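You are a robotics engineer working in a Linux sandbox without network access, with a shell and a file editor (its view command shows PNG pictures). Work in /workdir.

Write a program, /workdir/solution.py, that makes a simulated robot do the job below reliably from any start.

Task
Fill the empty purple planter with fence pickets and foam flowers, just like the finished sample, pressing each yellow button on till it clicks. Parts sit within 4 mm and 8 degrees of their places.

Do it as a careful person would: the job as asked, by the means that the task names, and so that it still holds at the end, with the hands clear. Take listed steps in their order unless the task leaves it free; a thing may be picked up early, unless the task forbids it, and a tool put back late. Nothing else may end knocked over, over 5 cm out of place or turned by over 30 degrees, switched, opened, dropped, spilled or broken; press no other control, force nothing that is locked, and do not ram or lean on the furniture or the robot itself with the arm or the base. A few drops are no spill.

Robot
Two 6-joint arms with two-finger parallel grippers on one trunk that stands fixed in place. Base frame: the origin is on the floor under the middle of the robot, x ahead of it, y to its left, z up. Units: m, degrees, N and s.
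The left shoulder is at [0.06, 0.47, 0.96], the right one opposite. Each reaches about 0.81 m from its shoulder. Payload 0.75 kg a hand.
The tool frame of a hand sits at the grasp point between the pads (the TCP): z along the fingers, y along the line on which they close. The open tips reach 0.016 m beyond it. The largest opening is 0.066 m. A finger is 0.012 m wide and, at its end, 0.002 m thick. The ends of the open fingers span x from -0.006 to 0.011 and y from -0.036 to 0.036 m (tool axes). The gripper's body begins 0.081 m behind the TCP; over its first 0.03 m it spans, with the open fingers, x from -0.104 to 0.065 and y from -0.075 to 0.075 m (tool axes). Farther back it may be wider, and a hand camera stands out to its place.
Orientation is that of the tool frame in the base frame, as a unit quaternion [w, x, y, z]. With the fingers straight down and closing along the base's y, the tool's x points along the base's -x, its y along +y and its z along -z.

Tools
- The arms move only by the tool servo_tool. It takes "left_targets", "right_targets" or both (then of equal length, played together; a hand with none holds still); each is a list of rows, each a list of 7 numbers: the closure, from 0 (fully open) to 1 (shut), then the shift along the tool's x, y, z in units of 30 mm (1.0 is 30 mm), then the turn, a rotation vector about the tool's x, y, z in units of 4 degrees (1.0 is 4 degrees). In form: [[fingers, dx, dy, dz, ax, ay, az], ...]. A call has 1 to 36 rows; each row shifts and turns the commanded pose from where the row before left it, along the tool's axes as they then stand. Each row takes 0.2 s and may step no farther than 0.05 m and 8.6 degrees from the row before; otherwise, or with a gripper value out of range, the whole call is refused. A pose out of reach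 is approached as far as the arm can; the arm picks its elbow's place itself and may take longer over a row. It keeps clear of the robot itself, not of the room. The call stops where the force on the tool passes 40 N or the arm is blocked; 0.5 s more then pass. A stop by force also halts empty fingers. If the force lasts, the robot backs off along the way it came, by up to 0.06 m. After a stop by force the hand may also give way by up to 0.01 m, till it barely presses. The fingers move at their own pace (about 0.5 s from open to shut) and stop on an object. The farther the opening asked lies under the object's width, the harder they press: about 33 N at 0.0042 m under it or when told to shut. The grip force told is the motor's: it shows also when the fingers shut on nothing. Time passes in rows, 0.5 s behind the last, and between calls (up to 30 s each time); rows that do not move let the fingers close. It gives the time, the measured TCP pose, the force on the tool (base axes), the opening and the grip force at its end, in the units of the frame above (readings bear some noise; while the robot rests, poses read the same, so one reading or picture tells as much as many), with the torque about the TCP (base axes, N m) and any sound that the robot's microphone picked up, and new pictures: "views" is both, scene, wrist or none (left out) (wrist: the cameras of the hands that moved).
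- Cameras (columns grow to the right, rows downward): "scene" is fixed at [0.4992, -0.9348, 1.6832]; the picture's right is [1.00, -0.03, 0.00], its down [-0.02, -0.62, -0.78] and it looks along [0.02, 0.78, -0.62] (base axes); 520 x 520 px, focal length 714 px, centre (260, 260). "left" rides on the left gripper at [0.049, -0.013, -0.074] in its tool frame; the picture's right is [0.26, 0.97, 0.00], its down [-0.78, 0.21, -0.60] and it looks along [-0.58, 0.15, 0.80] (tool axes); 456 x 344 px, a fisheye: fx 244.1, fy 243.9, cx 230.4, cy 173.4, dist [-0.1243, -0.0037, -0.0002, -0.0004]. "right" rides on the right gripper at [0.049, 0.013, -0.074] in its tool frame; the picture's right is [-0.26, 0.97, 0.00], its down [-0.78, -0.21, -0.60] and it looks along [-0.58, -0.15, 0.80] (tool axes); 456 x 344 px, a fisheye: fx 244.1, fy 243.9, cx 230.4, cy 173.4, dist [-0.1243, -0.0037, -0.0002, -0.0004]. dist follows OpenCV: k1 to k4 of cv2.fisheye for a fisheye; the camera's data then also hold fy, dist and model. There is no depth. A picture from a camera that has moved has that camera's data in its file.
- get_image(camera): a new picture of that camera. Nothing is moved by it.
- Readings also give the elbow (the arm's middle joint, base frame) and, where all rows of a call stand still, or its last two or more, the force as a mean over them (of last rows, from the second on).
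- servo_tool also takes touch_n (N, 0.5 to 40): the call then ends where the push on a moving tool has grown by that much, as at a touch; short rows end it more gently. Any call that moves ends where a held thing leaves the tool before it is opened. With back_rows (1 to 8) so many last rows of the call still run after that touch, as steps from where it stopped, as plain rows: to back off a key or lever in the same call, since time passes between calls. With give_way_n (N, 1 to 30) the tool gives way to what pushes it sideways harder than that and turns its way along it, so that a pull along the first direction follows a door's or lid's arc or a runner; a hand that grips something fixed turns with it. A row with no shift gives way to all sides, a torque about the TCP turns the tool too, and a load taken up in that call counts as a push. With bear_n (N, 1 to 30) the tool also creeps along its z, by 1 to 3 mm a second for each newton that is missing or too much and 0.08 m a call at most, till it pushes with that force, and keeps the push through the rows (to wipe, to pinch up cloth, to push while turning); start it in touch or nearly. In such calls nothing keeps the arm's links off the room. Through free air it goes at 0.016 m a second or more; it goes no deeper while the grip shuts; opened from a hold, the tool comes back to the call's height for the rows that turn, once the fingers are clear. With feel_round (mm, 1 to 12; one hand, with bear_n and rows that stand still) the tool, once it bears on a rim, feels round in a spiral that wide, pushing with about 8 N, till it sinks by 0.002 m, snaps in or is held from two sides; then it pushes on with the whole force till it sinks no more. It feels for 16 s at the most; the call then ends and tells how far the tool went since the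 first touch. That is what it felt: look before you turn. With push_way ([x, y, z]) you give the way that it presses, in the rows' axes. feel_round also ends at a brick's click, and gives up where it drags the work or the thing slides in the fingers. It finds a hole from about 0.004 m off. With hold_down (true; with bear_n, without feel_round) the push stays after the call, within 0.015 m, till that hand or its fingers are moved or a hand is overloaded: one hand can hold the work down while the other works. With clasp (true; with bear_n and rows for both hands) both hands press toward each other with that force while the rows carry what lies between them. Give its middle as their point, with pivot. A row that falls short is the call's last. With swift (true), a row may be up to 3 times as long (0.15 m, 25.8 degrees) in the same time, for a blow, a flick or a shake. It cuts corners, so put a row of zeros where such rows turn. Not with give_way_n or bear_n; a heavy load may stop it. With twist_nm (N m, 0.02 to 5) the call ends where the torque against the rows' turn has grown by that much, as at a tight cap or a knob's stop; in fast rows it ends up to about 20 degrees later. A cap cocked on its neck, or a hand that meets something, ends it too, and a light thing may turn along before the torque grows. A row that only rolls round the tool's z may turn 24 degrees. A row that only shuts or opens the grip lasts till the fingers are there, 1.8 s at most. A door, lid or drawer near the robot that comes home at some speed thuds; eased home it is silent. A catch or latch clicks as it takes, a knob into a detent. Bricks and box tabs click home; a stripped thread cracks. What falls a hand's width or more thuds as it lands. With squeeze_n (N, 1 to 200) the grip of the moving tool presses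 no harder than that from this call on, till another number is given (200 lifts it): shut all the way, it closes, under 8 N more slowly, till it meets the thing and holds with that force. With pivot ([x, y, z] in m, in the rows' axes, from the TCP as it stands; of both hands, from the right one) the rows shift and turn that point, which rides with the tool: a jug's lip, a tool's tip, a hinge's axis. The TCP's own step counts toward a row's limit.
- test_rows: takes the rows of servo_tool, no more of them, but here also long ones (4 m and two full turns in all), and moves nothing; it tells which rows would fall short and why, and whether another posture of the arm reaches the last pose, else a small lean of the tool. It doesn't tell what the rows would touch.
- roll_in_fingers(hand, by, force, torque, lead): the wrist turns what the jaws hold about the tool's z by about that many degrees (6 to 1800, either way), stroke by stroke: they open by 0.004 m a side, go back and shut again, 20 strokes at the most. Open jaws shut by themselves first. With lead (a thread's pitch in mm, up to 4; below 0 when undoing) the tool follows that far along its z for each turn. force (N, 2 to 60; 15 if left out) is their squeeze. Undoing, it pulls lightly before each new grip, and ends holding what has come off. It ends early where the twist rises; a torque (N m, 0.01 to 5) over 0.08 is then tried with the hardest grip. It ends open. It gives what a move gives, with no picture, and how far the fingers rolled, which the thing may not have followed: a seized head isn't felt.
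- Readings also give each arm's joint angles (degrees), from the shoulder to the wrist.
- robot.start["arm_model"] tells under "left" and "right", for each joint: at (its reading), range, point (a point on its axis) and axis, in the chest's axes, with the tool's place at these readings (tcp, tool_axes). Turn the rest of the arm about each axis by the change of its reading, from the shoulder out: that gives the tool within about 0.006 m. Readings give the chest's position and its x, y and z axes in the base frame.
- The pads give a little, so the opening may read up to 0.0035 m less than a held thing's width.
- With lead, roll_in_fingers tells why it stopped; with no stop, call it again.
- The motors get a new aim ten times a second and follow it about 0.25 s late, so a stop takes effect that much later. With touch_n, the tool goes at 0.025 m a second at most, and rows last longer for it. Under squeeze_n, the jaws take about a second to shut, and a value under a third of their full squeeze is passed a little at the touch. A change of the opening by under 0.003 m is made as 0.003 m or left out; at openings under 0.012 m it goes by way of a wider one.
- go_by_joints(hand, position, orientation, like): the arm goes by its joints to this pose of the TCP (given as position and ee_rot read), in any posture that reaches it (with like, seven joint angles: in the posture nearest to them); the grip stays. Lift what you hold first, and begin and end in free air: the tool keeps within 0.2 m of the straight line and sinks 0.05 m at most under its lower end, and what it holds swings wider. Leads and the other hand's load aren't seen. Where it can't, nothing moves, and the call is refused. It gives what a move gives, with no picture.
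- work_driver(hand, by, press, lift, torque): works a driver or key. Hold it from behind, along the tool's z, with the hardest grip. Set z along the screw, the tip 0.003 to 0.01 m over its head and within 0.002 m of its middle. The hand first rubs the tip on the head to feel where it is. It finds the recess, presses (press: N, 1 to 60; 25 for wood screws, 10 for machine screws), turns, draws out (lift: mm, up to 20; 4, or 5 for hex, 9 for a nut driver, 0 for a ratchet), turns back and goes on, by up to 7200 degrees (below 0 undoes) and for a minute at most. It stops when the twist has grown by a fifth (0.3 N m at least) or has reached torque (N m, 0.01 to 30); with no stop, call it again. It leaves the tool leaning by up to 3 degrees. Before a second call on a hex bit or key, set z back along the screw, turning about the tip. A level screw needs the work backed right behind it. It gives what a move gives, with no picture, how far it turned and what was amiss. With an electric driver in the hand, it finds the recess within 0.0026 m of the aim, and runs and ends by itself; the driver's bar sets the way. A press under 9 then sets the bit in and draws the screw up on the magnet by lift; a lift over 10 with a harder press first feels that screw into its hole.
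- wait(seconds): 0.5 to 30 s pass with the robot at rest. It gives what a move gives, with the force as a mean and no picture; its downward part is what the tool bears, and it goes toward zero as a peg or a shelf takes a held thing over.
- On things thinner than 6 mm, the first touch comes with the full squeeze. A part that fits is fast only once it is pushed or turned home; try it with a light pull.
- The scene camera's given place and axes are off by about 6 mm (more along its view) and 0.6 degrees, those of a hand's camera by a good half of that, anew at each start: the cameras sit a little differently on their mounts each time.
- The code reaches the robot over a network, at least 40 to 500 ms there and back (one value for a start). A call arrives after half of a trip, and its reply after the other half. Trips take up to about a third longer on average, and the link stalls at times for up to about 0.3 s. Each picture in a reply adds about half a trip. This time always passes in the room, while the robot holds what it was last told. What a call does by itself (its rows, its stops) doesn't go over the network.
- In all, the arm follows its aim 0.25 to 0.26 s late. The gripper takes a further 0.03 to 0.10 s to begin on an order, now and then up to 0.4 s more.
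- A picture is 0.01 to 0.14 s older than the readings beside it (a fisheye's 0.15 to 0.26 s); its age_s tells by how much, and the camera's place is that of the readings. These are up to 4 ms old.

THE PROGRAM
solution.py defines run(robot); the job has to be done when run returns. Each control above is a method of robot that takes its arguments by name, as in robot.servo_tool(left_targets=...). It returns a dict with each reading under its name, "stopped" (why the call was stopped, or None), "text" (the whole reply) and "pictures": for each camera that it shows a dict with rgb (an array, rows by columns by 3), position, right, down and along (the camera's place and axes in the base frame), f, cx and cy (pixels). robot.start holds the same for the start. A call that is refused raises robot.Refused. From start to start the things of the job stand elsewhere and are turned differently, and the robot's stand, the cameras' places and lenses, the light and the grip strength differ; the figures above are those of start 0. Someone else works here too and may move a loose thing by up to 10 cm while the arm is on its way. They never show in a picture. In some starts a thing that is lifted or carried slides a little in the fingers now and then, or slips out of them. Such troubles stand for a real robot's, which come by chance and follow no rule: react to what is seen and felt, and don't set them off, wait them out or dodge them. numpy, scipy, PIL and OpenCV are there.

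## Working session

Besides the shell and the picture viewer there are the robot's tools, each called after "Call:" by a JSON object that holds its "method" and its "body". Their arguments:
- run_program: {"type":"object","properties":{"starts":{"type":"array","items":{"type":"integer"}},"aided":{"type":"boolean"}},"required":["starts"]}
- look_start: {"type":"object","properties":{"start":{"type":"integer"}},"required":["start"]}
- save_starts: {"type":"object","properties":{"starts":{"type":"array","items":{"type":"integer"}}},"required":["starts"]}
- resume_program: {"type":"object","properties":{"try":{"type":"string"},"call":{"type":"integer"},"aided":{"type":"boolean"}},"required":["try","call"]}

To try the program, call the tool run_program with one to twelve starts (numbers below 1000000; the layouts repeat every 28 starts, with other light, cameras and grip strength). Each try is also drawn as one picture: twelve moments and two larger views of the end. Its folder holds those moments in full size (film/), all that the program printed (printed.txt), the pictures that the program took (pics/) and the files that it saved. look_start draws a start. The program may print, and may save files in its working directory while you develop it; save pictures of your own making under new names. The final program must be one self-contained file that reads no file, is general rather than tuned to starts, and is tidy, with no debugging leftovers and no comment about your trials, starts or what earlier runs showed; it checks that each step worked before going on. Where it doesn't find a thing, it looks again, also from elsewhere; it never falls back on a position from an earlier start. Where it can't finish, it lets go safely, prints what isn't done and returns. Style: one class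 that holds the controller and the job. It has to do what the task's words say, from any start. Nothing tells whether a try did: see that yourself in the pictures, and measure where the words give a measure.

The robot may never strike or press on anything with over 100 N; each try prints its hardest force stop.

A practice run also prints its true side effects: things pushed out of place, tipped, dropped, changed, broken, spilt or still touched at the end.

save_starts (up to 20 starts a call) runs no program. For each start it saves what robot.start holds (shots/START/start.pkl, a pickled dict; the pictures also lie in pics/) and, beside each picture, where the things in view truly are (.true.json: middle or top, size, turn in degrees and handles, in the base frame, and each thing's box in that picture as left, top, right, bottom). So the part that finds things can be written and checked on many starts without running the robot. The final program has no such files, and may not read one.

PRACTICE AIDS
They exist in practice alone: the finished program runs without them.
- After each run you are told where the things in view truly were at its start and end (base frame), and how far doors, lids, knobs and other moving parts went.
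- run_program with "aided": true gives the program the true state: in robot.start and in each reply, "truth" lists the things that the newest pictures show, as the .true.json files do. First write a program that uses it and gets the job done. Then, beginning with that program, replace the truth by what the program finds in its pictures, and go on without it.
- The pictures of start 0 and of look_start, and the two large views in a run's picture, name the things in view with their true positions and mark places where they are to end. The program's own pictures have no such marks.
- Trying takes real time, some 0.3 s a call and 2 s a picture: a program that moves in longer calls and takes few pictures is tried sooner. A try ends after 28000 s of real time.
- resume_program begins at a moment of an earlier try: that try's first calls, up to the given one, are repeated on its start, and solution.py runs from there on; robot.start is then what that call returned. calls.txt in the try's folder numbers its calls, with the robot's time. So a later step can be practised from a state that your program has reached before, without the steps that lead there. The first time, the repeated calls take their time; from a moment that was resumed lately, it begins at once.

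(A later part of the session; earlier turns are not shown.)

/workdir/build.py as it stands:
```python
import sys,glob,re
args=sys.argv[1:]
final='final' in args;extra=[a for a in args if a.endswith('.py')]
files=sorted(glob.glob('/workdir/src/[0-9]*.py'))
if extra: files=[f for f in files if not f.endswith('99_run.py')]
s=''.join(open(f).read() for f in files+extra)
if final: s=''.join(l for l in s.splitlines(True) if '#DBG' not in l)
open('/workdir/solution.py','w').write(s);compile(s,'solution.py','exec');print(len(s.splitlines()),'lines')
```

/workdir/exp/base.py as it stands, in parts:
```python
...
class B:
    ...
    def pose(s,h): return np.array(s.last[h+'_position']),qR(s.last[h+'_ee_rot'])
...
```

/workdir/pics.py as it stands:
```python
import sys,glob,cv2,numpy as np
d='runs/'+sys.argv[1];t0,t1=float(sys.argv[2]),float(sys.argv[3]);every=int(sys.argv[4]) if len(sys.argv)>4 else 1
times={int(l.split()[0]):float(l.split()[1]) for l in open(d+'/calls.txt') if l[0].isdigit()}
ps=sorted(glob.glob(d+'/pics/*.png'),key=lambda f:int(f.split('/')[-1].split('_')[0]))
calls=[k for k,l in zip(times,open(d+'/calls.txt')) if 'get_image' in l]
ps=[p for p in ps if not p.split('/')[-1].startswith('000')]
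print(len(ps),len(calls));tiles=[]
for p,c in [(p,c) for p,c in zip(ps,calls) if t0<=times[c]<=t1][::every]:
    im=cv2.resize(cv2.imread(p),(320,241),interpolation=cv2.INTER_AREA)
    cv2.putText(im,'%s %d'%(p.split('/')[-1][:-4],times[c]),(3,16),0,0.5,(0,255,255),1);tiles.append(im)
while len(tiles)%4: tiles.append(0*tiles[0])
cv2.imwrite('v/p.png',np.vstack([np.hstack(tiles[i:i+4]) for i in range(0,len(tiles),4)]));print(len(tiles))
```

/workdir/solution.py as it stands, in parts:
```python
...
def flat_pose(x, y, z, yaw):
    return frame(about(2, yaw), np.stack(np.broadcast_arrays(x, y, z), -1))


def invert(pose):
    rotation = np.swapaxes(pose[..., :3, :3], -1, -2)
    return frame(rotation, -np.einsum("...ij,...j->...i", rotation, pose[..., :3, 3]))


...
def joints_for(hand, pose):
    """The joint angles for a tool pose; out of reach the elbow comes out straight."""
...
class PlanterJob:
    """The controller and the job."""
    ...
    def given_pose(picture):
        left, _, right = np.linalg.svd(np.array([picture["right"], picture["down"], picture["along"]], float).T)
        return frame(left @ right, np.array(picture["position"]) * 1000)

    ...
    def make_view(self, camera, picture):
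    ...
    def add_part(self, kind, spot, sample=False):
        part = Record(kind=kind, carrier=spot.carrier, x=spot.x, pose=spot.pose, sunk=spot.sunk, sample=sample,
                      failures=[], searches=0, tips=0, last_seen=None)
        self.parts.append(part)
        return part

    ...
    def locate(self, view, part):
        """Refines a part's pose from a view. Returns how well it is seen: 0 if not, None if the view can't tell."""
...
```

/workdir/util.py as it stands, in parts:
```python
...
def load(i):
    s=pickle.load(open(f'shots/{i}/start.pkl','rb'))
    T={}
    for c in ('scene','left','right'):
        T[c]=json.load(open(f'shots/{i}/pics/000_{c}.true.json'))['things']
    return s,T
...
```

Call:
{"method": "run_program", "body": {"starts": [1020,1021,1022,1023,1024,1025,1026,1027], "aided": false}}

```text
start 1020: the program ran to its end; ended at 1507 s after 874 calls; force stops 0; side effects: none; picture: runs/045_start1020/film.png
truly, at the start (base frame, m): doll planter middle [0.437, 0.104, 0.778], turned -90.0 degrees; short fence picket middle [0.474, -0.144, 0.816], turned -82.0 degrees; tall fence picket middle [0.479, -0.189, 0.828], turned -82.0 degrees; tall fence picket middle [0.461, -0.055, 0.828], turned -82.0 degrees; short fence picket middle [0.468, -0.1, 0.816], turned -82.0 degrees; medium flower stem middle [0.433, -0.127, 0.81], turned -82.0 degrees; foam blossom middle [0.342, 0.163, 0.764], turned 1.0 degrees; tall flower stem middle [0.44, -0.182, 0.823], turned -82.0 degrees; foam blossom middle [0.361, 0.091, 0.764], turned -2.0 degrees; short flower stem middle [0.425, -0.073, 0.799], turned -82.0 degrees; foam blossom middle [0.265, 0.152, 0.764], turned 97.0 degrees; flower button middle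 [0.306, -0.015, 0.766], turned -144.0 degrees; flower button middle [0.309, 0.083, 0.766], turned -98.0 degrees; flower button middle [0.351, -0.113, 0.766], turned 90.0 degrees; stick holder middle [0.454, -0.124, 0.771], turned -82.0 degrees; sample planter middle [0.419, 0.396, 0.829], turned -73.0 degrees
truly, at the end (base frame, m): doll planter middle [0.437, 0.104, 0.778], turned -90.0 degrees; short fence picket middle [0.46, 0.172, 0.822], turned -89.0 degrees; tall fence picket middle [0.459, 0.082, 0.834], turned -90.0 degrees; tall fence picket middle [0.459, 0.127, 0.834], turned -90.0 degrees; short fence picket middle [0.461, 0.037, 0.822], turned -90.0 degrees; medium flower stem middle [0.424, 0.16, 0.819], turned -38.0 degrees; foam blossom middle [0.423, 0.16, 0.856], turned -30.0 degrees; tall flower stem middle [0.425, 0.104, 0.832], turned -15.0 degrees; foam blossom middle [0.426, 0.104, 0.881], turned -30.0 degrees; short flower stem middle [0.425, 0.05, 0.808], turned -60.0 degrees; foam blossom middle [0.426, 0.049, 0.834], turned -90.0 degrees; flower button middle [0.425, 0.05, 0.844], turned -68.0 degrees; flower button middle [0.424, 0.16, 0.866], turned -99.0 degrees; flower button middle [0.425, 0.104, 0.891], turned 114.0 degrees; sample planter middle [0.419, 0.396, 0.829], turned -73.0 degrees; foam strip middle [0.583, 0.52, 0.761], turned -95.0 degrees
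truly, parts that move: glue gun trigger slides from 0 (shut) to 10 (open) mm: -0 at the start, -0 to -0 on the way, -0 at the end; punch lever turns from 0 (shut) to 20 (open) degrees: -0 at the start, -0 to -0 on the way, -0 at the end; punch ram slides from 0 (shut) to 22 (open) mm: 22 at the start, 22 to 22 on the way, 22 at the end; punch catch drawer slides from 0 (shut) to 62 (open) mm: 0 at the start, 0 to 0 on the way, 0 at the end; right desk drawer slides from 0 (shut) to 320 (open) mm: 0 at the start, 0 to 0 on the way, 0 at the end

start 1021: the program ran to its end; ended at 1002 s after 632 calls; force stops 0; side effects: none; picture: runs/045_start1021/film.png
truly, at the start (base frame, m): doll planter middle [0.445, -0.017, 0.778], turned -99.0 degrees; short fence picket middle [0.354, -0.264, 0.816], turned -120.0 degrees; tall fence picket middle [0.331, -0.303, 0.828], turned -120.0 degrees; tall fence picket middle [0.399, -0.186, 0.828], turned -120.0 degrees; short fence picket middle [0.377, -0.225, 0.816], turned -120.0 degrees; medium flower stem middle [0.332, -0.225, 0.81], turned -120.0 degrees; foam blossom middle [0.259, 0.031, 0.764], turned -27.0 degrees; tall flower stem middle [0.304, -0.273, 0.823], turned -120.0 degrees; foam blossom middle [0.338, -0.028, 0.764], turned -25.0 degrees; short flower stem middle [0.36, -0.178, 0.799], turned -120.0 degrees; foam blossom middle [0.341, 0.083, 0.764], turned 171.0 degrees; flower button middle [0.604, -0.284, 0.766], turned 177.0 degrees; flower button middle [0.469, 0.103, 0.766], turned -71.0 degrees; flower button middle [0.36, -0.092, 0.766], turned 65.0 degrees; stick holder middle [0.351, -0.236, 0.771], turned -120.0 degrees; sample planter middle [0.35, 0.274,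 0.829], turned -101.0 degrees
truly, at the end (base frame, m): doll planter middle [0.445, -0.017, 0.778], turned -99.0 degrees; short fence picket middle [0.46, -0.087, 0.822], turned 81.0 degrees; tall fence picket middle [0.467, -0.043, 0.834], turned -99.0 degrees; tall fence picket middle [0.47, 0.002, 0.834], turned -99.0 degrees; short fence picket middle [0.479, 0.046, 0.822], turned 81.0 degrees; medium flower stem middle [0.441, 0.039, 0.819], turned -69.0 degrees; foam blossom middle [0.442, 0.039, 0.856], turned 140.0 degrees; tall flower stem middle [0.433, -0.015, 0.832], turned -85.0 degrees; foam blossom middle [0.433, -0.015, 0.881], turned -39.0 degrees; short flower stem middle [0.425, -0.069, 0.808], turned -159.0 degrees; foam blossom middle [0.424, -0.069, 0.834], turned 82.0 degrees; flower button middle [0.441, 0.039, 0.866], turned -101.0 degrees; flower button middle [0.433, -0.015, 0.891], turned -65.0 degrees; flower button middle [0.425, -0.069, 0.844], turned 57.0 degrees; sample planter middle [0.35, 0.274, 0.829], turned -101.0 degrees; foam strip middle [0.579, 0.365, 0.761], turned -91.0 degrees
truly, parts that move: glue gun trigger slides from 0 (shut) to 10 (open) mm: -0 at the start, -0 to -0 on the way, -0 at the end; punch lever turns from 0 (shut) to 20 (open) degrees: -0 at the start, -0 to -0 on the way, -0 at the end; punch ram slides from 0 (shut) to 22 (open) mm: 22 at the start, 22 to 22 on the way, 22 at the end; punch catch drawer slides from 0 (shut) to 62 (open) mm: 0 at the start, 0 to 0 on the way, 0 at the end; glue gun switch slides from 0 (shut) to 9 (open) mm: 0 at the start, 0 to 0 on the way, 0 at the end; right desk drawer slides from 0 (shut) to 320 (open) mm: 0 at the start, 0 to 0 on the way, 0 at the end

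start 1022: the program ran to its end; ended at 1098 s after 852 calls; force stops 0; side effects: none; picture: runs/045_start1022/film.png
truly, at the start (base frame, m): doll planter middle [0.517, 0.178, 0.778], turned -82.0 degrees; short fence picket middle [0.53, -0.121, 0.816], turned -90.0 degrees; tall fence picket middle [0.529, -0.166, 0.828], turned -90.0 degrees; tall fence picket middle [0.529, -0.031, 0.828], turned -90.0 degrees; short fence picket middle [0.53, -0.076, 0.816], turned -90.0 degrees; medium flower stem middle [0.491, -0.098, 0.81], turned -90.0 degrees; foam blossom middle [0.352, 0.149, 0.764], turned 134.0 degrees; tall flower stem middle [0.491, -0.153, 0.823], turned -90.0 degrees; foam blossom middle [0.338, 0.271, 0.764], turned 80.0 degrees; short flower stem middle [0.491, -0.043, 0.799], turned -90.0 degrees; foam blossom middle [0.418, 0.236, 0.764], turned -83.0 degrees; flower button middle [0.346, -0.081, 0.766], turned 40.0 degrees; flower button middle [0.427, -0.126, 0.766], turned -152.0 degrees; flower button middle [0.427, 0.083, 0.766], turned 86.0 degrees; glue dish middle [0.62, 0.155, 0.771], turned -90.0 degrees; sample planter middle [0.437, 0.436, 0.829], turned -71.0 degrees
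truly, at the end (base frame, m): doll planter middle [0.517, 0.178, 0.778], turned -82.0 degrees; short fence picket middle [0.548, 0.114, 0.822], turned -82.0 degrees; tall fence picket middle [0.538, 0.203, 0.834], turned -82.0 degrees; tall fence picket middle [0.541, 0.159, 0.834], turned -82.0 degrees; short fence picket middle [0.531, 0.248, 0.822], turned -82.0 degrees; foam blossom middle [0.497, 0.231, 0.856], turned -142.0 degrees; foam blossom middle [0.505, 0.173, 0.881], turned 98.0 degrees; short flower stem middle [0.512, 0.122, 0.808], turned -67.0 degrees; foam blossom middle [0.513, 0.122, 0.834], turned -23.0 degrees; flower button middle [0.512, 0.122, 0.844], turned 107.0 degrees; flower button middle [0.505, 0.172, 0.891], turned -160.0 degrees; flower button middle [0.498, 0.231, 0.866], turned -146.0 degrees; sample planter middle [0.437, 0.436, 0.829], turned -71.0 degrees; foam strip middle [0.629, 0.515, 0.761], turned -91.0 degrees; foam strip middle [0.633, 0.57, 0.761], turned -95.0 degrees; foam strip middle [0.625, 0.46, 0.761], turned -87.0 degrees
truly, parts that move: punch lever turns from 0 (shut) to 20 (open) degrees: -0 at the start, -0 to -0 on the way, -0 at the end; glue gun trigger slides from 0 (shut) to 10 (open) mm: -0 at the start, -0 to -0 on the way, -0 at the end; punch ram slides from 0 (shut) to 22 (open) mm: 22 at the start, 22 to 22 on the way, 22 at the end; punch catch drawer slides from 0 (shut) to 62 (open) mm: 0 at the start, 0 to 0 on the way, 0 at the end; glue gun switch slides from 0 (shut) to 9 (open) mm: 0 at the start, 0 to 0 on the way, 0 at the end; right desk drawer slides from 0 (shut) to 320 (open) mm: 0 at the start, 0 to 0 on the way, 0 at the end

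start 1023: the program ran to its end; ended at 871 s after 644 calls; force stops 0; side effects: none; picture: runs/045_start1023/film.png
truly, at the start (base frame, m): doll planter middle [0.51, 0.032, 0.778], turned -74.0 degrees; short fence picket middle [0.501, -0.226, 0.816], turned -85.0 degrees; tall fence picket middle [0.504, -0.271, 0.828], turned -85.0 degrees; tall fence picket middle [0.493, -0.136, 0.828], turned -85.0 degrees; short fence picket middle [0.497, -0.181, 0.816], turned -85.0 degrees; medium flower stem middle [0.46, -0.207, 0.81], turned -85.0 degrees; foam blossom middle [0.346, 0.023, 0.764], turned -3.0 degrees; tall flower stem middle [0.465, -0.262, 0.823], turned -85.0 degrees; foam blossom middle [0.4, 0.153, 0.764], turned 29.0 degrees; short flower stem middle [0.456, -0.152, 0.799], turned -85.0 degrees; foam blossom middle [0.327, 0.134, 0.764], turned -16.0 degrees; flower button middle [0.594, -0.28, 0.766], turned 23.0 degrees; flower button middle [0.484, 0.179, 0.766], turned -10.0 degrees; flower button middle [0.325, -0.227, 0.766], turned -137.0 degrees; sample planter middle [0.46, 0.319, 0.829], turned -66.0 degrees; stick holder middle [0.482, -0.205, 0.771], turned -85.0 degrees
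truly, at the end (base frame, m): doll planter middle [0.51, 0.032, 0.778], turned -74.0 degrees; short fence picket middle [0.515, 0.103, 0.822], turned -74.0 degrees; tall fence picket middle [0.536, 0.016, 0.834], turned -74.0 degrees; tall fence picket middle [0.527, 0.06, 0.834], turned -74.0 degrees; short fence picket middle [0.551, -0.027, 0.822], turned -74.0 degrees; medium flower stem middle [0.484, 0.081, 0.819], turned -30.0 degrees; foam blossom middle [0.484, 0.082, 0.856], turned 44.0 degrees; tall flower stem middle [0.498, 0.029, 0.832], turned -101.0 degrees; foam blossom middle [0.497, 0.029, 0.881], turned -14.0 degrees; short flower stem middle [0.513, -0.024, 0.808], turned -78.0 degrees; foam blossom middle [0.512, -0.024, 0.834], turned -74.0 degrees; flower button middle [0.497, 0.029, 0.891], turned 113.0 degrees; flower button middle [0.484, 0.081, 0.866], turned -25.0 degrees; flower button middle [0.513, -0.024, 0.844], turned -64.0 degrees; sample planter middle [0.46, 0.319, 0.829], turned -66.0 degrees; foam strip middle [0.633, 0.47, 0.761], turned -95.0 degrees
truly, parts that move: glue gun trigger slides from 0 (shut) to 10 (open) mm: -0 at the start, -0 to -0 on the way, -0 at the end; punch lever turns from 0 (shut) to 20 (open) degrees: -0 at the start, -0 to -0 on the way, -0 at the end; punch ram slides from 0 (shut) to 22 (open) mm: 22 at the start, 22 to 22 on the way, 22 at the end; punch catch drawer slides from 0 (shut) to 62 (open) mm: 0 at the start, 0 to 0 on the way, 0 at the end; right desk drawer slides from 0 (shut) to 320 (open) mm: 0 at the start, 0 to 0 on the way, 0 at the end

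start 1024: the program ran to its end; ended at 988 s after 749 calls; force stops 0; side effects: none; picture: runs/045_start1024/film.png
truly, at the start (base frame, m): doll planter middle [0.449, 0.068, 0.778], turned -94.0 degrees; short fence picket middle [0.48, -0.167, 0.816], turned -89.0 degrees; tall fence picket middle [0.48, -0.212, 0.828], turned -89.0 degrees; tall fence picket middle [0.478, -0.077, 0.828], turned -89.0 degrees; short fence picket middle [0.48, -0.122, 0.816], turned -89.0 degrees; medium flower stem middle [0.441, -0.145, 0.81], turned -89.0 degrees; foam blossom middle [0.312, 0.06, 0.764], turned 180.0 degrees; tall flower stem middle [0.442, -0.2, 0.823], turned -89.0 degrees; foam blossom middle [0.308, 0.179, 0.764], turned -123.0 degrees; short flower stem middle [0.44, -0.09, 0.799], turned -89.0 degrees; foam blossom middle [0.469, 0.262, 0.764], turned -105.0 degrees; flower button middle [0.336, -0.135, 0.766], turned -57.0 degrees; flower button middle [0.361, 0.105, 0.766], turned 91.0 degrees; flower button middle [0.258, -0.03, 0.766], turned 4.0 degrees; stick holder middle [0.463, -0.144, 0.771], turned -89.0 degrees; sample planter middle [0.35, 0.354, 0.829], turned -85.0 degrees
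truly, at the end (base frame, m): doll planter middle [0.449, 0.068, 0.778], turned -95.0 degrees; short fence picket middle [0.467, -0.001, 0.822], turned -94.0 degrees; tall fence picket middle [0.476, 0.088, 0.834], turned -95.0 degrees; tall fence picket middle [0.471, 0.044, 0.834], turned -95.0 degrees; short fence picket middle [0.478, 0.133, 0.822], turned -95.0 degrees; foam blossom middle [0.442, 0.124, 0.856], turned -155.0 degrees; foam blossom middle [0.437, 0.068, 0.881], turned -154.0 degrees; foam blossom middle [0.432, 0.015, 0.834], turned -35.0 degrees; flower button middle [0.433, 0.015, 0.844], turned -134.0 degrees; flower button middle [0.441, 0.124, 0.866], turned 172.0 degrees; flower button middle [0.437, 0.069, 0.891], turned -120.0 degrees; sample planter middle [0.35, 0.354, 0.829], turned -85.0 degrees; foam strip middle [0.579, 0.465, 0.761], turned -91.0 degrees; foam strip middle [0.575, 0.41, 0.761], turned -87.0 degrees
truly, parts that move: glue gun trigger slides from 0 (shut) to 10 (open) mm: -0 at the start, -0 to -0 on the way, -0 at the end; punch lever turns from 0 (shut) to 20 (open) degrees: -0 at the start, -0 to -0 on the way, -0 at the end; punch catch drawer slides from 0 (shut) to 62 (open) mm: 0 at the start, 0 to 0 on the way, 0 at the end; punch ram slides from 0 (shut) to 22 (open) mm: 22 at the start, 22 to 22 on the way, 22 at the end; glue gun switch slides from 0 (shut) to 9 (open) mm: 0 at the start, 0 to 0 on the way, 0 at the end; right desk drawer slides from 0 (shut) to 320 (open) mm: 0 at the start, 0 to 0 on the way, 0 at the end

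start 1025: the program ran to its end; ended at 911 s after 685 calls; force stops 0; side effects: none; picture: runs/045_start1025/film.png
truly, at the start (base frame, m): doll planter middle [0.481, 0.077, 0.778], turned 112.0 degrees; short fence picket middle [0.515, -0.192, 0.816], turned -89.0 degrees; tall fence picket middle [0.514, -0.237, 0.828], turned -89.0 degrees; tall fence picket middle [0.513, -0.102, 0.828], turned -89.0 degrees; short fence picket middle [0.514, -0.147, 0.816], turned -89.0 degrees; medium flower stem middle [0.475, -0.17, 0.81], turned -89.0 degrees; foam blossom middle [0.374, 0.094, 0.764], turned 88.0 degrees; tall flower stem middle [0.476, -0.225, 0.823], turned -89.0 degrees; foam blossom middle [0.342, 0.024, 0.764], turned 76.0 degrees; short flower stem middle [0.475, -0.115, 0.799], turned -89.0 degrees; foam blossom middle [0.339, 0.159, 0.764], turned 56.0 degrees; flower button middle [0.614, -0.255, 0.766], turned 127.0 degrees; flower button middle [0.32, -0.154, 0.766], turned -21.0 degrees; flower button middle [0.328, -0.233, 0.766], turned 31.0 degrees; sample planter middle [0.412, 0.349, 0.829], turned -117.0 degrees; punch catch drawer middle [0.621, 0.185, 0.769], slid to 0.0 (shut 0.0, open 0.062)
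truly, at the end (base frame, m): doll planter middle [0.481, 0.077, 0.778], turned 112.0 degrees; short fence picket middle [0.433, 0.13, 0.822], turned -68.0 degrees; tall fence picket middle [0.467, 0.047, 0.834], turned -68.0 degrees; tall fence picket middle [0.452, 0.09, 0.834], turned -68.0 degrees; short fence picket middle [0.485, 0.006, 0.822], turned -68.0 degrees; medium flower stem middle [0.513, 0.031, 0.819], turned -23.0 degrees; foam blossom middle [0.514, 0.031, 0.856], turned 54.0 degrees; tall flower stem middle [0.492, 0.081, 0.832], turned -25.0 degrees; foam blossom middle [0.493, 0.082, 0.881], turned 109.0 degrees; foam blossom middle [0.471, 0.133, 0.834], turned 113.0 degrees; flower button middle [0.513, 0.031, 0.866], turned -150.0 degrees; flower button middle [0.471, 0.133, 0.844], turned 31.0 degrees; flower button middle [0.492, 0.081, 0.891], turned -55.0 degrees; sample planter middle [0.412, 0.349, 0.829], turned -117.0 degrees; foam strip middle [0.633, 0.47, 0.761], turned -95.0 degrees
truly, parts that move: punch catch drawer slides from 0 (shut) to 62 (open) mm: 0 at the start, 0 to 0 on the way, 0 at the end; glue gun trigger slides from 0 (shut) to 10 (open) mm: -0 at the start, -0 to -0 on the way, -0 at the end; punch lever turns from 0 (shut) to 20 (open) degrees: -0 at the start, -0 to -0 on the way, -0 at the end; punch ram slides from 0 (shut) to 22 (open) mm: 22 at the start, 22 to 22 on the way, 22 at the end; right desk drawer slides from 0 (shut) to 320 (open) mm: 0 at the start, 0 to 0 on the way, 0 at the end; glue gun switch slides from 0 (shut) to 9 (open) mm: 0 at the start, 0 to 0 on the way, 0 at the end

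start 1026: the program ran to its end; ended at 926 s after 631 calls; force stops 0; side effects: none; picture: runs/045_start1026/film.png
truly, at the start (base frame, m): doll planter middle [0.374, 0.153, 0.778], turned -178.0 degrees; short fence picket middle [0.482, -0.055, 0.816], turned -79.0 degrees; tall fence picket middle [0.489, -0.099, 0.828], turned -79.0 degrees; tall fence picket middle [0.464, 0.033, 0.828], turned -79.0 degrees; short fence picket middle [0.473, -0.011, 0.816], turned -79.0 degrees; medium flower stem middle [0.439, -0.04, 0.81], turned -79.0 degrees; foam blossom middle [0.333, -0.013, 0.764], turned 15.0 degrees; tall flower stem middle [0.45, -0.094, 0.823], turned -79.0 degrees; foam blossom middle [0.34, 0.245, 0.764], turned -109.0 degrees; short flower stem middle [0.429, 0.014, 0.799], turned -79.0 degrees; foam blossom middle [0.35, 0.339, 0.764], turned -77.0 degrees; flower button middle [0.273, 0.275, 0.766], turned 51.0 degrees; flower button middle [0.343, 0.08, 0.766], turned 157.0 degrees; flower button middle [0.271, 0.051, 0.766], turned -61.0 degrees; punch lever middle [0.617, 0.335, 0.847], turned to -0.0 degrees (shut 0.0, open 20.0); punch ram middle [0.59, 0.335, 0.794], slid to 0.022 (shut 0.0, open 0.022)
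truly, at the end (base frame, m): doll planter middle [0.375, 0.152, 0.778], turned -179.0 degrees; short fence picket middle [0.443, 0.128, 0.822], turned 1.0 degrees; tall fence picket middle [0.353, 0.129, 0.834], turned 1.0 degrees; tall fence picket middle [0.398, 0.13, 0.834], turned -179.0 degrees; short fence picket middle [0.307, 0.127, 0.822], turned 1.0 degrees; medium flower stem middle [0.429, 0.164, 0.819], turned -104.0 degrees; foam blossom middle [0.429, 0.164, 0.856], turned 1.0 degrees; tall flower stem middle [0.374, 0.163, 0.832], turned -151.0 degrees; foam blossom middle [0.374, 0.164, 0.881], turned -60.0 degrees; foam blossom middle [0.32, 0.164, 0.834], turned 121.0 degrees; flower button middle [0.32, 0.163, 0.844], turned -22.0 degrees; flower button middle [0.343, 0.08, 0.766], turned 157.0 degrees; flower button middle [0.429, 0.164, 0.866], turned -163.0 degrees; sample planter middle [0.408, 0.494, 0.829], turned -72.0 degrees; foam strip middle [0.575, 0.51, 0.761], turned -87.0 degrees; foam strip middle [0.579, 0.565, 0.761], turned -91.0 degrees
truly, parts that move: punch lever turns from 0 (shut) to 20 (open) degrees: -0 at the start, -0 to -0 on the way, -0 at the end; punch ram slides from 0 (shut) to 22 (open) mm: 22 at the start, 22 to 22 on the way, 22 at the end; glue gun trigger slides from 0 (shut) to 10 (open) mm: -0 at the start, -0 to -0 on the way, -0 at the end; right desk drawer slides from 0 (shut) to 320 (open) mm: 0 at the start, 0 to 0 on the way, 0 at the end; punch catch drawer slides from 0 (shut) to 62 (open) mm: 0 at the start, 0 to 0 on the way, 0 at the end; glue gun switch slides from 0 (shut) to 9 (open) mm: 0 at the start, 0 to 0 on the way, 0 at the end
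Setback: the red blossom is not where it should be.
Setback: the fingers don't get to the button.
Not done: the button at +0 mm along the planter.

start 1027: the program ran to its end; ended at 837 s after 625 calls; force stops 0; side effects: none; picture: runs/045_start1027/film.png
truly, at the start (base frame, m): doll planter middle [0.471, -0.027, 0.778], turned -96.0 degrees; short fence picket middle [0.443, -0.266, 0.816], turned -93.0 degrees; tall fence picket middle [0.44, -0.311, 0.828], turned -93.0 degrees; tall fence picket middle [0.447, -0.176, 0.828], turned -93.0 degrees; short fence picket middle [0.446, -0.221, 0.816], turned -93.0 degrees; medium flower stem middle [0.406, -0.241, 0.81], turned -93.0 degrees; foam blossom middle [0.266, 0.045, 0.764], turned -155.0 degrees; tall flower stem middle [0.403, -0.296, 0.823], turned -93.0 degrees; foam blossom middle [0.335, -0.012, 0.764], turned -10.0 degrees; short flower stem middle [0.409, -0.186, 0.799], turned -93.0 degrees; foam blossom middle [0.353, 0.096, 0.764], turned -133.0 degrees; flower button middle [0.443, 0.171, 0.766], turned 61.0 degrees; flower button middle [0.325, -0.176, 0.766], turned -106.0 degrees; flower button middle [0.285, -0.149, 0.766], turned 65.0 degrees; stick holder middle [0.428, -0.242, 0.771], turned -93.0 degrees; sample planter middle [0.34, 0.285, 0.829], turned -83.0 degrees
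truly, at the end (base frame, m): doll planter middle [0.471, -0.027, 0.778], turned -96.0 degrees; short fence picket middle [0.501, 0.038, 0.822], turned -96.0 degrees; tall fence picket middle [0.492, -0.052, 0.834], turned -97.0 degrees; tall fence picket middle [0.497, -0.007, 0.834], turned -98.0 degrees; short fence picket middle [0.487, -0.096, 0.822], turned -96.0 degrees; medium flower stem middle [0.465, 0.029, 0.819], turned -22.0 degrees; foam blossom middle [0.464, 0.029, 0.856], turned 24.0 degrees; tall flower stem middle [0.459, -0.025, 0.832], turned -52.0 degrees; foam blossom middle [0.458, -0.025, 0.881], turned -98.0 degrees; short flower stem middle [0.453, -0.08, 0.808], turned -129.0 degrees; foam blossom middle [0.454, -0.08, 0.834], turned 143.0 degrees; flower button middle [0.465, 0.029, 0.866], turned -89.0 degrees; flower button middle [0.453, -0.08, 0.844], turned -146.0 degrees; flower button middle [0.459, -0.025, 0.891], turned -11.0 degrees; sample planter middle [0.34, 0.285, 0.829], turned -83.0 degrees; stick holder middle [0.427, -0.242, 0.771], turned -93.0 degrees
truly, parts that move: glue gun trigger slides from 0 (shut) to 10 (open) mm: -0 at the start, -0 to -0 on the way, -0 at the end; punch lever turns from 0 (shut) to 20 (open) degrees: -0 at the start, -0 to -0 on the way, -0 at the end; punch ram slides from 0 (shut) to 22 (open) mm: 22 at the start, 22 to 22 on the way, 22 at the end; punch catch drawer slides from 0 (shut) to 62 (open) mm: 0 at the start, 0 to 0 on the way, 0 at the end
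```

```bash
cd /workdir; python3 pics.py 045_start1026 820 930 1; python3 build.py
```

```text
148 148
16
2349 lines
```

View /workdir/v/p.png

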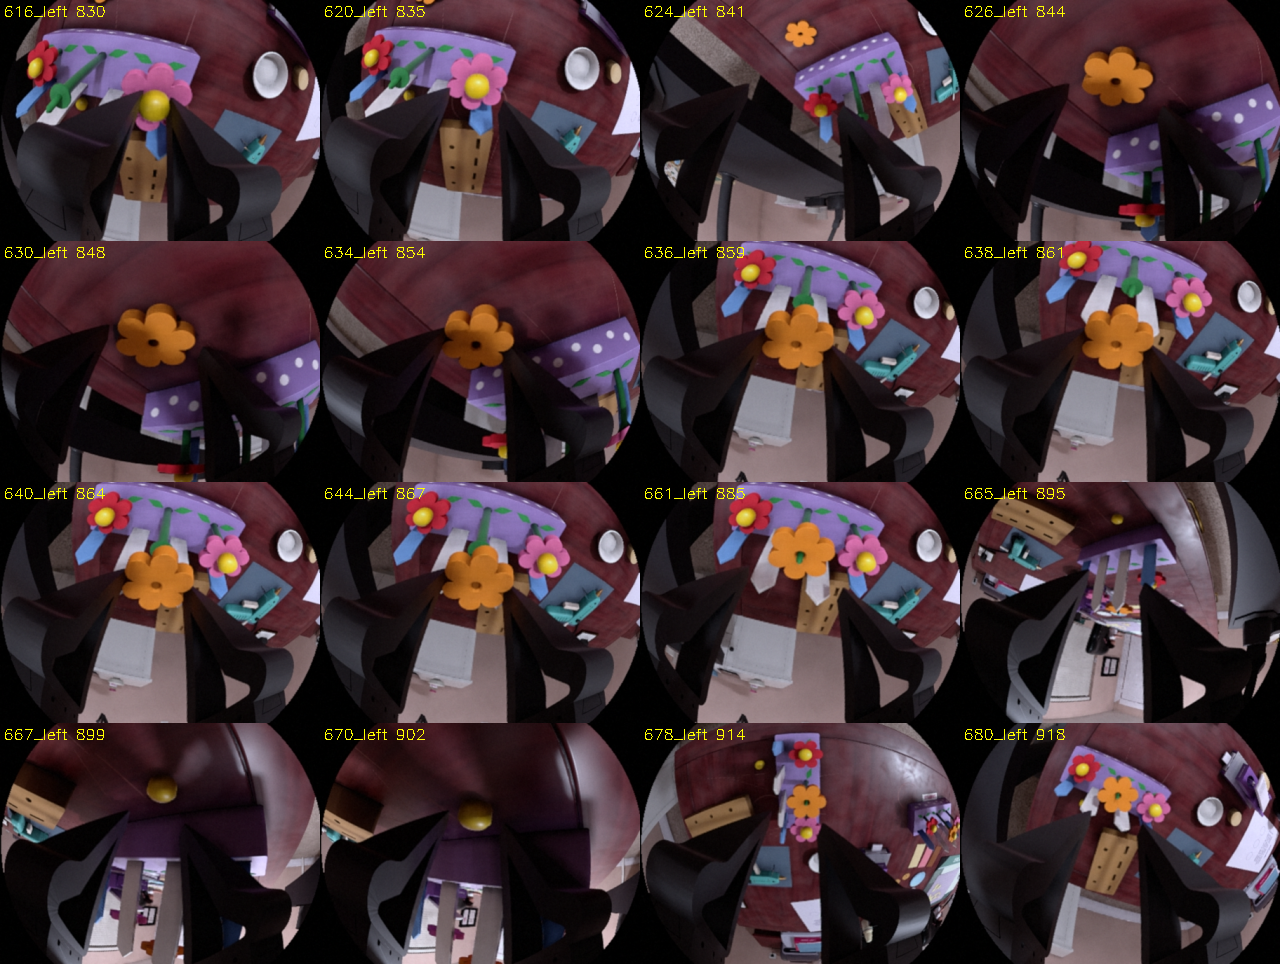

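Call:
{"method": "run_program", "body": {"starts": [1026], "aided": true}}

```text
start 1026: the program ran to its end; ended at 888 s after 609 calls; force stops 0; side effects: none; picture: runs/046_start1026/film.png
truly, at the start (base frame, m): doll planter middle [0.374, 0.153, 0.778], turned -178.0 degrees; short fence picket middle [0.482, -0.055, 0.816], turned -79.0 degrees; tall fence picket middle [0.489, -0.099, 0.828], turned -79.0 degrees; tall fence picket middle [0.464, 0.033, 0.828], turned -79.0 degrees; short fence picket middle [0.473, -0.011, 0.816], turned -79.0 degrees; medium flower stem middle [0.439, -0.04, 0.81], turned -79.0 degrees; foam blossom middle [0.333, -0.013, 0.764], turned 15.0 degrees; tall flower stem middle [0.45, -0.094, 0.823], turned -79.0 degrees; foam blossom middle [0.34, 0.245, 0.764], turned -109.0 degrees; short flower stem middle [0.429, 0.014, 0.799], turned -79.0 degrees; foam blossom middle [0.35, 0.339, 0.764], turned -77.0 degrees; flower button middle [0.273, 0.275, 0.766], turned 51.0 degrees; flower button middle [0.343, 0.08, 0.766], turned 157.0 degrees; flower button middle [0.271, 0.051, 0.766], turned -61.0 degrees; punch lever middle [0.617, 0.335, 0.847], turned to -0.0 degrees (shut 0.0, open 20.0); punch ram middle [0.59, 0.335, 0.794], slid to 0.022 (shut 0.0, open 0.022)
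truly, at the end (base frame, m): doll planter middle [0.375, 0.151, 0.778], turned -180.0 degrees; short fence picket middle [0.443, 0.127, 0.822], turned 0.0 degrees; tall fence picket middle [0.352, 0.128, 0.834], turned 0.0 degrees; tall fence picket middle [0.397, 0.127, 0.834], turned -180.0 degrees; short fence picket middle [0.308, 0.128, 0.822], turned 0.0 degrees; medium flower stem middle [0.43, 0.162, 0.819], turned -45.0 degrees; foam blossom middle [0.43, 0.163, 0.856], turned -180.0 degrees; tall flower stem middle [0.375, 0.163, 0.832], turned -151.0 degrees; foam blossom middle [0.374, 0.163, 0.881], turned -61.0 degrees; foam blossom middle [0.32, 0.163, 0.834], turned -120.0 degrees; flower button middle [0.32, 0.163, 0.844], turned -23.0 degrees; flower button middle [0.375, 0.163, 0.891], turned 22.0 degrees; flower button middle [0.43, 0.162, 0.866], turned -120.0 degrees; sample planter middle [0.408, 0.494, 0.829], turned -72.0 degrees; foam strip middle [0.575, 0.51, 0.761], turned -87.0 degrees; foam strip middle [0.579, 0.565, 0.761], turned -91.0 degrees
truly, parts that move: punch lever turns from 0 (shut) to 20 (open) degrees: -0 at the start, -0 to -0 on the way, -0 at the end; punch ram slides from 0 (shut) to 22 (open) mm: 22 at the start, 22 to 22 on the way, 22 at the end; glue gun trigger slides from 0 (shut) to 10 (open) mm: -0 at the start, -0 to -0 on the way, -0 at the end; right desk drawer slides from 0 (shut) to 320 (open) mm: 0 at the start, 0 to 0 on the way, 0 at the end; punch catch drawer slides from 0 (shut) to 62 (open) mm: 0 at the start, 0 to 0 on the way, 0 at the end; glue gun switch slides from 0 (shut) to 9 (open) mm: 0 at the start, 0 to 0 on the way, 0 at the end
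```

```bash
cd /workdir && grep -n "PLAN" runs/046_start1026/dbg.txt | tail -5 | cut -c1-200; grep "locate.*button\|at grasp\|PLAN\|SETBACK\|NOTE" runs/046_start1026/dbg.txt | tail -32 | cut -c1-170; sed -n '610,631p' runs/045_start1026/calls.txt | tr '\n' ';'; python3 - <<'EOF'
import cv2,numpy as np
ims=[cv2.imread('/workdir/runs/045_start1026/pics/%s_left.png'%n) for n in (665,667,670)]
crops=[ims[0][20:140,165:285],ims[1][40:160,170:290],ims[2][70:190,160:280]]
row=np.hstack([cv2.resize(c,None,fx=3.5,fy=3.5,interpolation=cv2.INTER_CUBIC) for c in crops])
cv2.imwrite('/workdir/v/p.png',np.vstack([row,np.clip(row*2.5,0,255).astype(np.uint8)]))
EOF
```

```text
502:654 PLAN pbl-55:L10/42=12 bbu-55:L0/17=11 obl+0:L18/42=11 bbu+0:L36/17=13
538:701 PLAN bbu-55:L0/17=11 obl+0:L18/42=11 bbu+0:L36/17=13
578:747 PLAN obl+0:L18/42=11 bbu+0:L36/17=13
617:796 PLAN bbu+0:L36/17=13
672:871 PLAN
632   locate 424 button held *0.90/30/0.0 0.90/31/0.0 0.90/31/0.0 [ 0.    0.    0.03  0.    0.   -0.  ]
648   locate 442 button held *0.92/25/0.0 0.73/26/0.0 0.73/26/0.0 [ 0.01  0.    0.01 -0.    0.    0.  ]
654   locate 446 button  *1.00/39/0.0 1.00/39/0.0 [ 0.43  0.47  2.04  0.35  0.   -0.  ]
654 PLAN pbl-55:L10/42=12 bbu-55:L0/17=11 obl+0:L18/42=11 bbu+0:L36/17=13
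669   at grasp 0.54
701 PLAN bbu-55:L0/17=11 obl+0:L18/42=11 bbu+0:L36/17=13
710   locate 483 button  *0.94/18/0.0 0.94/18/0.0 [ 2.43  0.97  0.06 -0.01 -0.01  0.  ]
713   locate 485 button  *0.98/42/0.0 0.98/42/0.0 [-1.89 -2.18  3.06 -0.04  0.07  0.  ]
716   locate 488 button  *0.90/48/0.0 0.90/48/0.0 [-0.7  -0.26  0.09  0.03  0.02  0.  ]
718   at grasp 0.78
721   locate 492 button held *0.90/29/0.0 0.93/30/0.0 0.93/30/0.0 [ 0.09 -0.11  0.02 -0.   -0.    0.  ]
726   locate 494 button held *0.80/30/0.0 0.86/29/0.0 0.83/29/0.0 [-0.   -0.    0.01  0.   -0.   -0.  ]
729   locate 496 button held *0.83/30/0.0 0.79/29/0.0 0.79/29/0.0 [-0.   -0.    0.05  0.    0.   -0.  ]
732   locate 498 button held *0.80/30/0.0 0.72/29/0.0 0.72/29/0.0 [-0.   -0.   -0.02  0.   -0.   -0.  ]
734   locate 500 button held *0.70/30/0.0 0.62/29/0.0 0.62/29/0.0 [-0.   -0.    0.04  0.    0.   -0.  ]
740   locate 507 button held 0.80/30/0.0 *0.97/29/0.0 1.00/29/0.0 [-0.11 -0.18 -0.17  0.   -0.   -0.  ]
747   locate 513 button  *1.00/38/0.0 1.00/38/0.0 [-0.05 -0.55  0.21  0.56 -0.55 -0.  ]
747 PLAN obl+0:L18/42=11 bbu+0:L36/17=13
763   at grasp 0.7
796 PLAN bbu+0:L36/17=13
806   locate 553 button  *0.75/16/0.0 0.75/16/0.0 [ 1.59 -0.47  0.18  0.01  0.01 -0.  ]
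810   locate 555 button  *0.78/41/0.0 0.75/40/0.0 [-1.59 -3.05  1.34 -0.08 -0.03 -0.  ]
814   locate 559 button  *0.62/37/0.0 0.62/37/0.0 [ 0.04 -0.   -0.25 -0.03  0.01  0.  ]
817   at grasp 0.89
820   locate 565 button held *0.87/30/0.8 0.86/29/0.9 0.86/29/0.9 [ 0.05 -0.01  0.08  0.   -0.    0.  ]
829   locate 567 button held 0.87/30/1.0 *0.97/31/1.0 0.97/31/1.0 [-0.17 -0.05 -0.39  0.01 -0.    0.  ]
842   locate 573 button held *0.90/31/1.0 0.87/30/1.0 0.87/30/1.0 [-0.    0.   -0.16  0.   -0.    0.  ]
845   locate 575 button held *1.00/31/1.0 1.00/30/1.0 1.00/30/1.0 [ 0.    0.   -0.06  0.    0.    0.  ]
849   locate 580 button held *1.00/30/1.0 1.00/30/1.0 1.00/30/1.0 [ 0. -0. -0.  0.  0.  0.]
865   locate 597 button held *0.90/30/1.0 0.90/30/1.0 0.90/30/1.0 [ 0.    0.   -0.07 -0.    0.   -0.  ]
871   locate 602 button  *0.76/41/0.0 0.76/41/0.0 [ 0.24  0.86  0.33 -4.17 -1.16 -0.01]
871 PLAN
610 885.2 s servo_tool;611 885.4 s get_image;612 888.6 s servo_tool;613 895.0 s servo_tool;614 895.2 s get_image;615 899.3 s servo_tool;616 899.5 s get_image;617 900.6 s servo_tool;618 902.1 s servo_tool;619 902.4 s get_image;620 903.5 s servo_tool;621 904.5 s servo_tool;622 905.9 s servo_tool;623 907.0 s servo_tool;624 907.9 s servo_tool;625 909.0 s servo_tool;626 914.3 s servo_tool;627 914.6 s get_image;628 918.4 s servo_tool;629 918.6 s get_image;630 924.3 s servo_tool;631 926.1 s servo_tool;
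```

View /workdir/v/p.png

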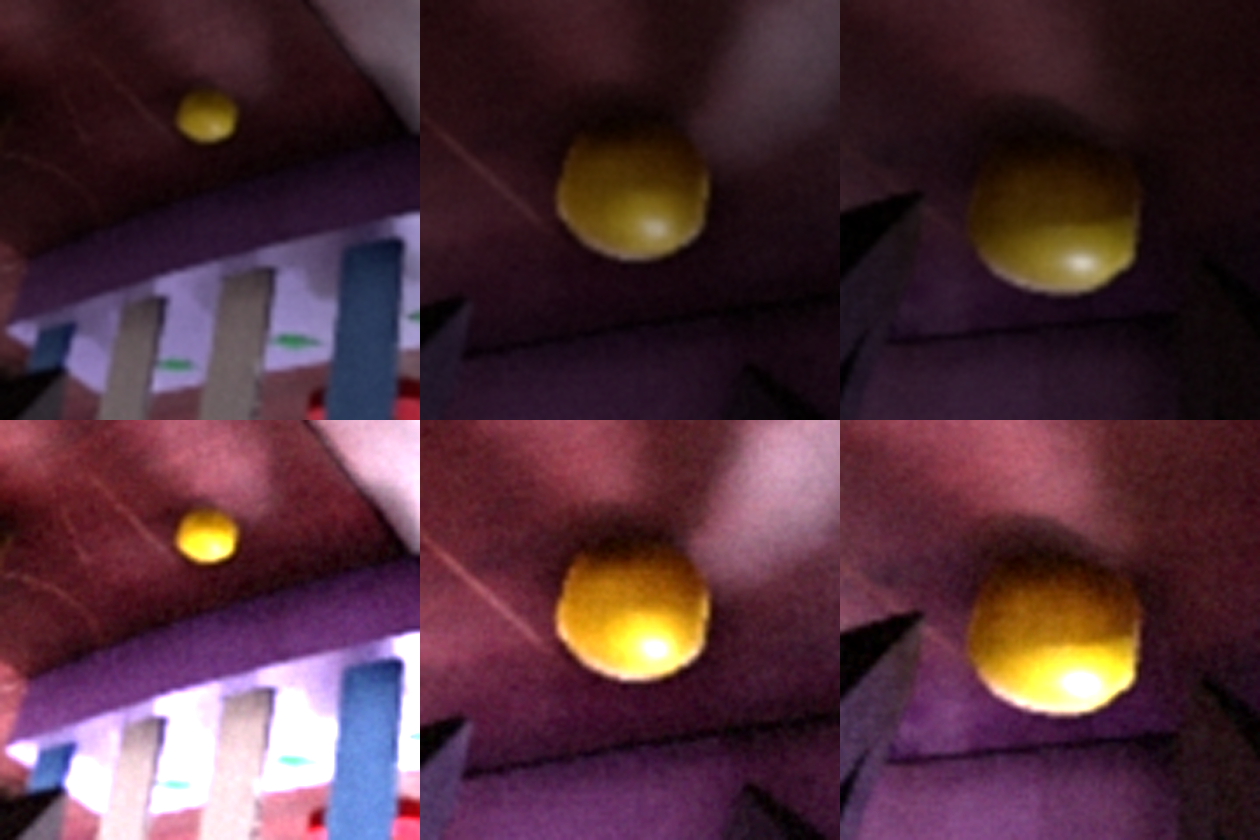

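```bash
cd /workdir && cat > /tmp/z.py <<'EOF'
import glob,pickle,numpy as np,sys
rows=[]
for d in sorted(glob.glob('runs/04[0126]_start*')):
    try: log=pickle.load(open(d+'/log.pkl','rb'))
    except Exception as e: continue
    seen={}
    for i,e in enumerate(log):
        if 'parts' not in e or 'view_pose' not in e: continue
        for k,p,s in e['parts']:
            if (k=='button' or 'blossom' in k) and abs(p[2,3]-760)<9 and p[2,2]>0.9:
                key=(k,round(p[0,3]/25),round(p[1,3]/25))
                lo,hi,t=seen.get(key,(0,0,0))
                seen[key]=(min(lo,p[2,3]-760),max(hi,p[2,3]-760),max(t,np.degrees(np.arccos(min(p[2,2],1)))))
        for f in e.get('fits',[]):
            p=f.pose
            if abs(p[2,3]-760)<12 and p[2,2]>0.9 and f.share>0.42: rows.append((p[2,3]-760,f.share,f.count,np.linalg.norm(p[:3,3]-e['view_pose'][:3,3]),d,i))
z=np.array([r[:4] for r in rows]);print(len(z))
for name,m in (('button',(z[:,2]<62)&(z[:,3]<125)),('blossom',(z[:,2]>=62)&(z[:,3]<125))):
    print(name,m.sum(),np.round(np.percentile(z[m,0],[0,1,5,25,50,75,95,99,100]),1))
for r in sorted(rows)[:8]+sorted(rows)[-8:]: print(np.round(r[:4],2),r[4:])
EOF
python3 /tmp/z.py
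```

```text
2408
button 228 [-2.3 -0.8 -0.3  0.8  1.4  1.9  2.8  3.3  3.5]
blossom 255 [-3.2 -3.2 -1.3 -0.6 -0.2  0.2  6.2  8.4 11.6]
[ -3.22   0.95 110.   118.63] ('runs/040_start267', 395)
[ -3.17   0.96 113.   114.4 ] ('runs/042_start295', 460)
[ -3.15   0.91 114.   105.45] ('runs/040_start267', 429)
[ -3.15   0.95 115.   113.9 ] ('runs/042_start295', 427)
[ -3.13   0.89 126.   101.15] ('runs/042_start295', 431)
[ -3.12   0.91 125.    99.46] ('runs/042_start295', 465)
[ -3.12   0.88 119.   105.96] ('runs/040_start267', 399)
[ -2.74   0.93 110.   115.26] ('runs/040_start267', 425)
[ 12.     1.    27.   316.68] ('runs/040_start259', 866)
[ 12.     1.    44.   209.99] ('runs/040_start264', 259)
[ 12.     0.85  20.   238.59] ('runs/042_start282', 533)
[ 12.     1.    47.   205.49] ('runs/040_start264', 227)
[ 12.     0.95  19.   302.94] ('runs/042_start284', 693)
[ 12.     0.96  53.   215.67] ('runs/040_start262', 378)
[ 12.     0.85  27.   337.17] ('runs/041_start277', 751)
[ 12.     0.87  61.   220.49] ('runs/040_start263', 94)
```

```bash
cd /workdir && cat > /tmp/r.py <<'EOF'
import pickle,json,cv2,numpy as np,sys,os
sys.path.insert(0,'/workdir');os.chdir('/tmp')
from solution import *
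d='/workdir/runs/046_start1026/'
log=pickle.load(open(d+'log.pkl','rb'));start=pickle.load(open(d+'start.pkl','rb'))
job=PlanterJob(Record(start=start));job.say=lambda *w:print(*[np.round(x,2) if isinstance(x,np.ndarray) else x for x in w])
job.log=[{}]
job.state=log[553]['state'].copy();job.cov*=1e-4
job.racks={n:Record(name=n,kind='holder' if n=='holder' else 'planter',place=job.PLACE[n]) for n in job.PLACE}
for warm in (1.0,0.93,1.07):
  for dz in (0,-1):
    job.parts=[];part=job.add_part('button',Record(carrier=None,x=None,pose=flat_pose(343,80,760+dz,0),sunk=0))
    for n in (665,667,670):
        f='/workdir/runs/045_start1026/pics/%d_left'%n
        pic=json.load(open(f+'.json'));pic['rgb']=cv2.imread(f+'.png')[:,:,::-1].copy()
        arm=job.arms['left'];arm.joints=joints_for('left',job.given_pose(pic)@invert(arm.mount));arm.opening=30
        job.gains['left']=np.float32([warm,1,1/warm])
        view=job.make_view('left',pic);job.locate(view,part)
        print('   ->',warm,n,np.round(part.pose[:3,3],1),round(np.degrees(np.arccos(min(part.pose[2,2],1))),1))
EOF
python3 /tmp/r.py 2>&1 | cut -c1-150
```

```text
  locate 0 button  *0.94/16/0.0 0.94/16/0.0 [ 2.74  4.14  0.07 -0.02  0.03 -0.  ]
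   -> 1.0 665 [345.7  84.1 760.1] 0.0
  locate 0 button  *0.79/38/0.0 0.79/38/0.0 [-2.28 -3.05  1.3  -0.    0.06  0.  ]
   -> 1.0 667 [343.5  81.1 761.4] 0.1
  locate 0 button  *0.85/34/0.0 0.46/37/0.8 [-0.01  0.1  -0.6   0.03  0.    0.  ]
   -> 1.0 670 [343.5  81.2 760.8] 0.1
  locate 0 button  *0.94/16/0.0 0.94/16/0.0 [ 3.35  4.76  0.14 -0.03  0.01  0.  ]
   -> 1.0 665 [346.3  84.8 759.1] 0.0
  locate 0 button  *0.79/38/0.0 0.79/38/0.0 [-2.7  -3.44  2.04  0.01  0.06  0.  ]
   -> 1.0 667 [343.6  81.3 761.2] 0.1
  locate 0 button  *0.85/34/0.0 0.34/38/0.5 [-0.17 -0.1  -0.42  0.04  0.01  0.  ]
   -> 1.0 670 [343.5  81.2 760.8] 0.1
  locate 0 button  *0.94/16/0.0 0.94/16/0.0 [ 2.72  4.12  0.08 -0.02  0.03 -0.  ]
   -> 0.93 665 [345.7  84.1 760.1] 0.0
  locate 0 button  *0.94/36/0.0 0.94/36/0.0 [-2.49 -3.33  1.51  0.01  0.03  0.  ]
   -> 0.93 667 [343.2  80.8 761.6] 0.1
  locate 0 button  *0.75/32/0.0 0.38/39/0.5 [ 0.18  0.33 -0.77  0.02 -0.02  0.  ]
   -> 0.93 670 [343.4  81.1 760.8] 0.0
  locate 0 button  *0.94/16/0.0 0.94/16/0.0 [ 3.32  4.74  0.15 -0.02  0.01  0.  ]
   -> 0.93 665 [346.3  84.7 759.2] 0.0
  locate 0 button  *0.94/35/0.0 0.94/35/0.0 [-2.78 -3.58  2.14  0.01  0.04  0.  ]
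   -> 0.93 667 [343.5  81.2 761.3] 0.0
  locate 0 button  *0.75/32/0.0 0.34/38/0.5 [-0.11 -0.01 -0.5   0.01 -0.02  0.  ]
   -> 0.93 670 [343.4  81.1 760.8] 0.0
  locate 0 button  *0.94/16/0.0 0.94/16/0.0 [ 2.74  4.14  0.07 -0.02  0.03 -0.  ]
   -> 1.07 665 [345.7  84.1 760.1] 0.0
  locate 0 button  *0.76/38/0.0 0.76/38/0.0 [-2.24 -2.97  1.23  0.01  0.06  0.  ]
   -> 1.07 667 [343.5  81.2 761.3] 0.1
  locate 0 button  *0.83/35/0.0 0.41/37/0.7 [-0.05  0.03 -0.52  0.02  0.01  0.  ]
   -> 1.07 670 [343.5  81.2 760.8] 0.1
  locate 0 button  *0.94/16/0.0 0.94/16/0.0 [ 3.37  4.77  0.13 -0.03  0.01  0.  ]
   -> 1.07 665 [346.4  84.8 759.1] 0.0
  locate 0 button  *0.76/38/0.0 0.76/38/0.0 [-2.7  -3.41  2.    0.01  0.06  0.  ]
   -> 1.07 667 [343.7  81.4 761.1] 0.1
  locate 0 button  *0.83/35/0.0 0.33/36/0.5 [-0.23 -0.17 -0.36  0.05  0.02  0.  ]
   -> 1.07 670 [343.4  81.2 760.8] 0.1
```

```bash
cd /workdir && cat > /tmp/r2.py <<'EOF'
exec(open('/tmp/r.py').read().split('for warm in')[0])
job.say=lambda *w:None
rng=np.random.default_rng(0);base=job.state.copy();bad=0
pics={}
for n in (665,667,670):
    f='/workdir/runs/045_start1026/pics/%d_left'%n
    pics[n]=json.load(open(f+'.json'));pics[n]['rgb']=cv2.imread(f+'.png')[:,:,::-1].copy()
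N=60
for k in range(N):
    warm=rng.uniform(.9,1.1);job.parts=[];part=job.add_part('button',Record(carrier=None,x=None,pose=flat_pose(343+rng.normal(0,2),80+rng.normal(0,2),760,rng.uniform(0,6)),sunk=0))
    for n,pic in pics.items():
        job.state=base.copy();job.state[job.PLAY['left']]+=rng.normal(0,1,6)*job.PLAY_SPREAD
        arm=job.arms['left'];arm.joints=joints_for('left',job.given_pose(pic)@invert(arm.mount));arm.opening=30
        job.gains['left']=np.float32([warm,1,1/warm])
        before=part.pose[:3,3].copy()
        view=job.make_view('left',pic);s=job.locate(view,part)
    if np.linalg.norm(part.pose[:3,3]-(343.5,81.2,760.8))>3: bad+=1;print(round(warm,2),np.round(before,1),np.round(part.pose[:3,3],1),s)
print(bad,'of',N)
EOF
python3 /tmp/r2.py 2>&1 | cut -c1-150
```

```text
1.03 [342.5  82.  761.3] [351.   91.1 755.6] 11.500000000000002
1.1 [344.4  81.2 762.7] [343.2  82.3 763.7] 5.300000000000001
2 of 60
```

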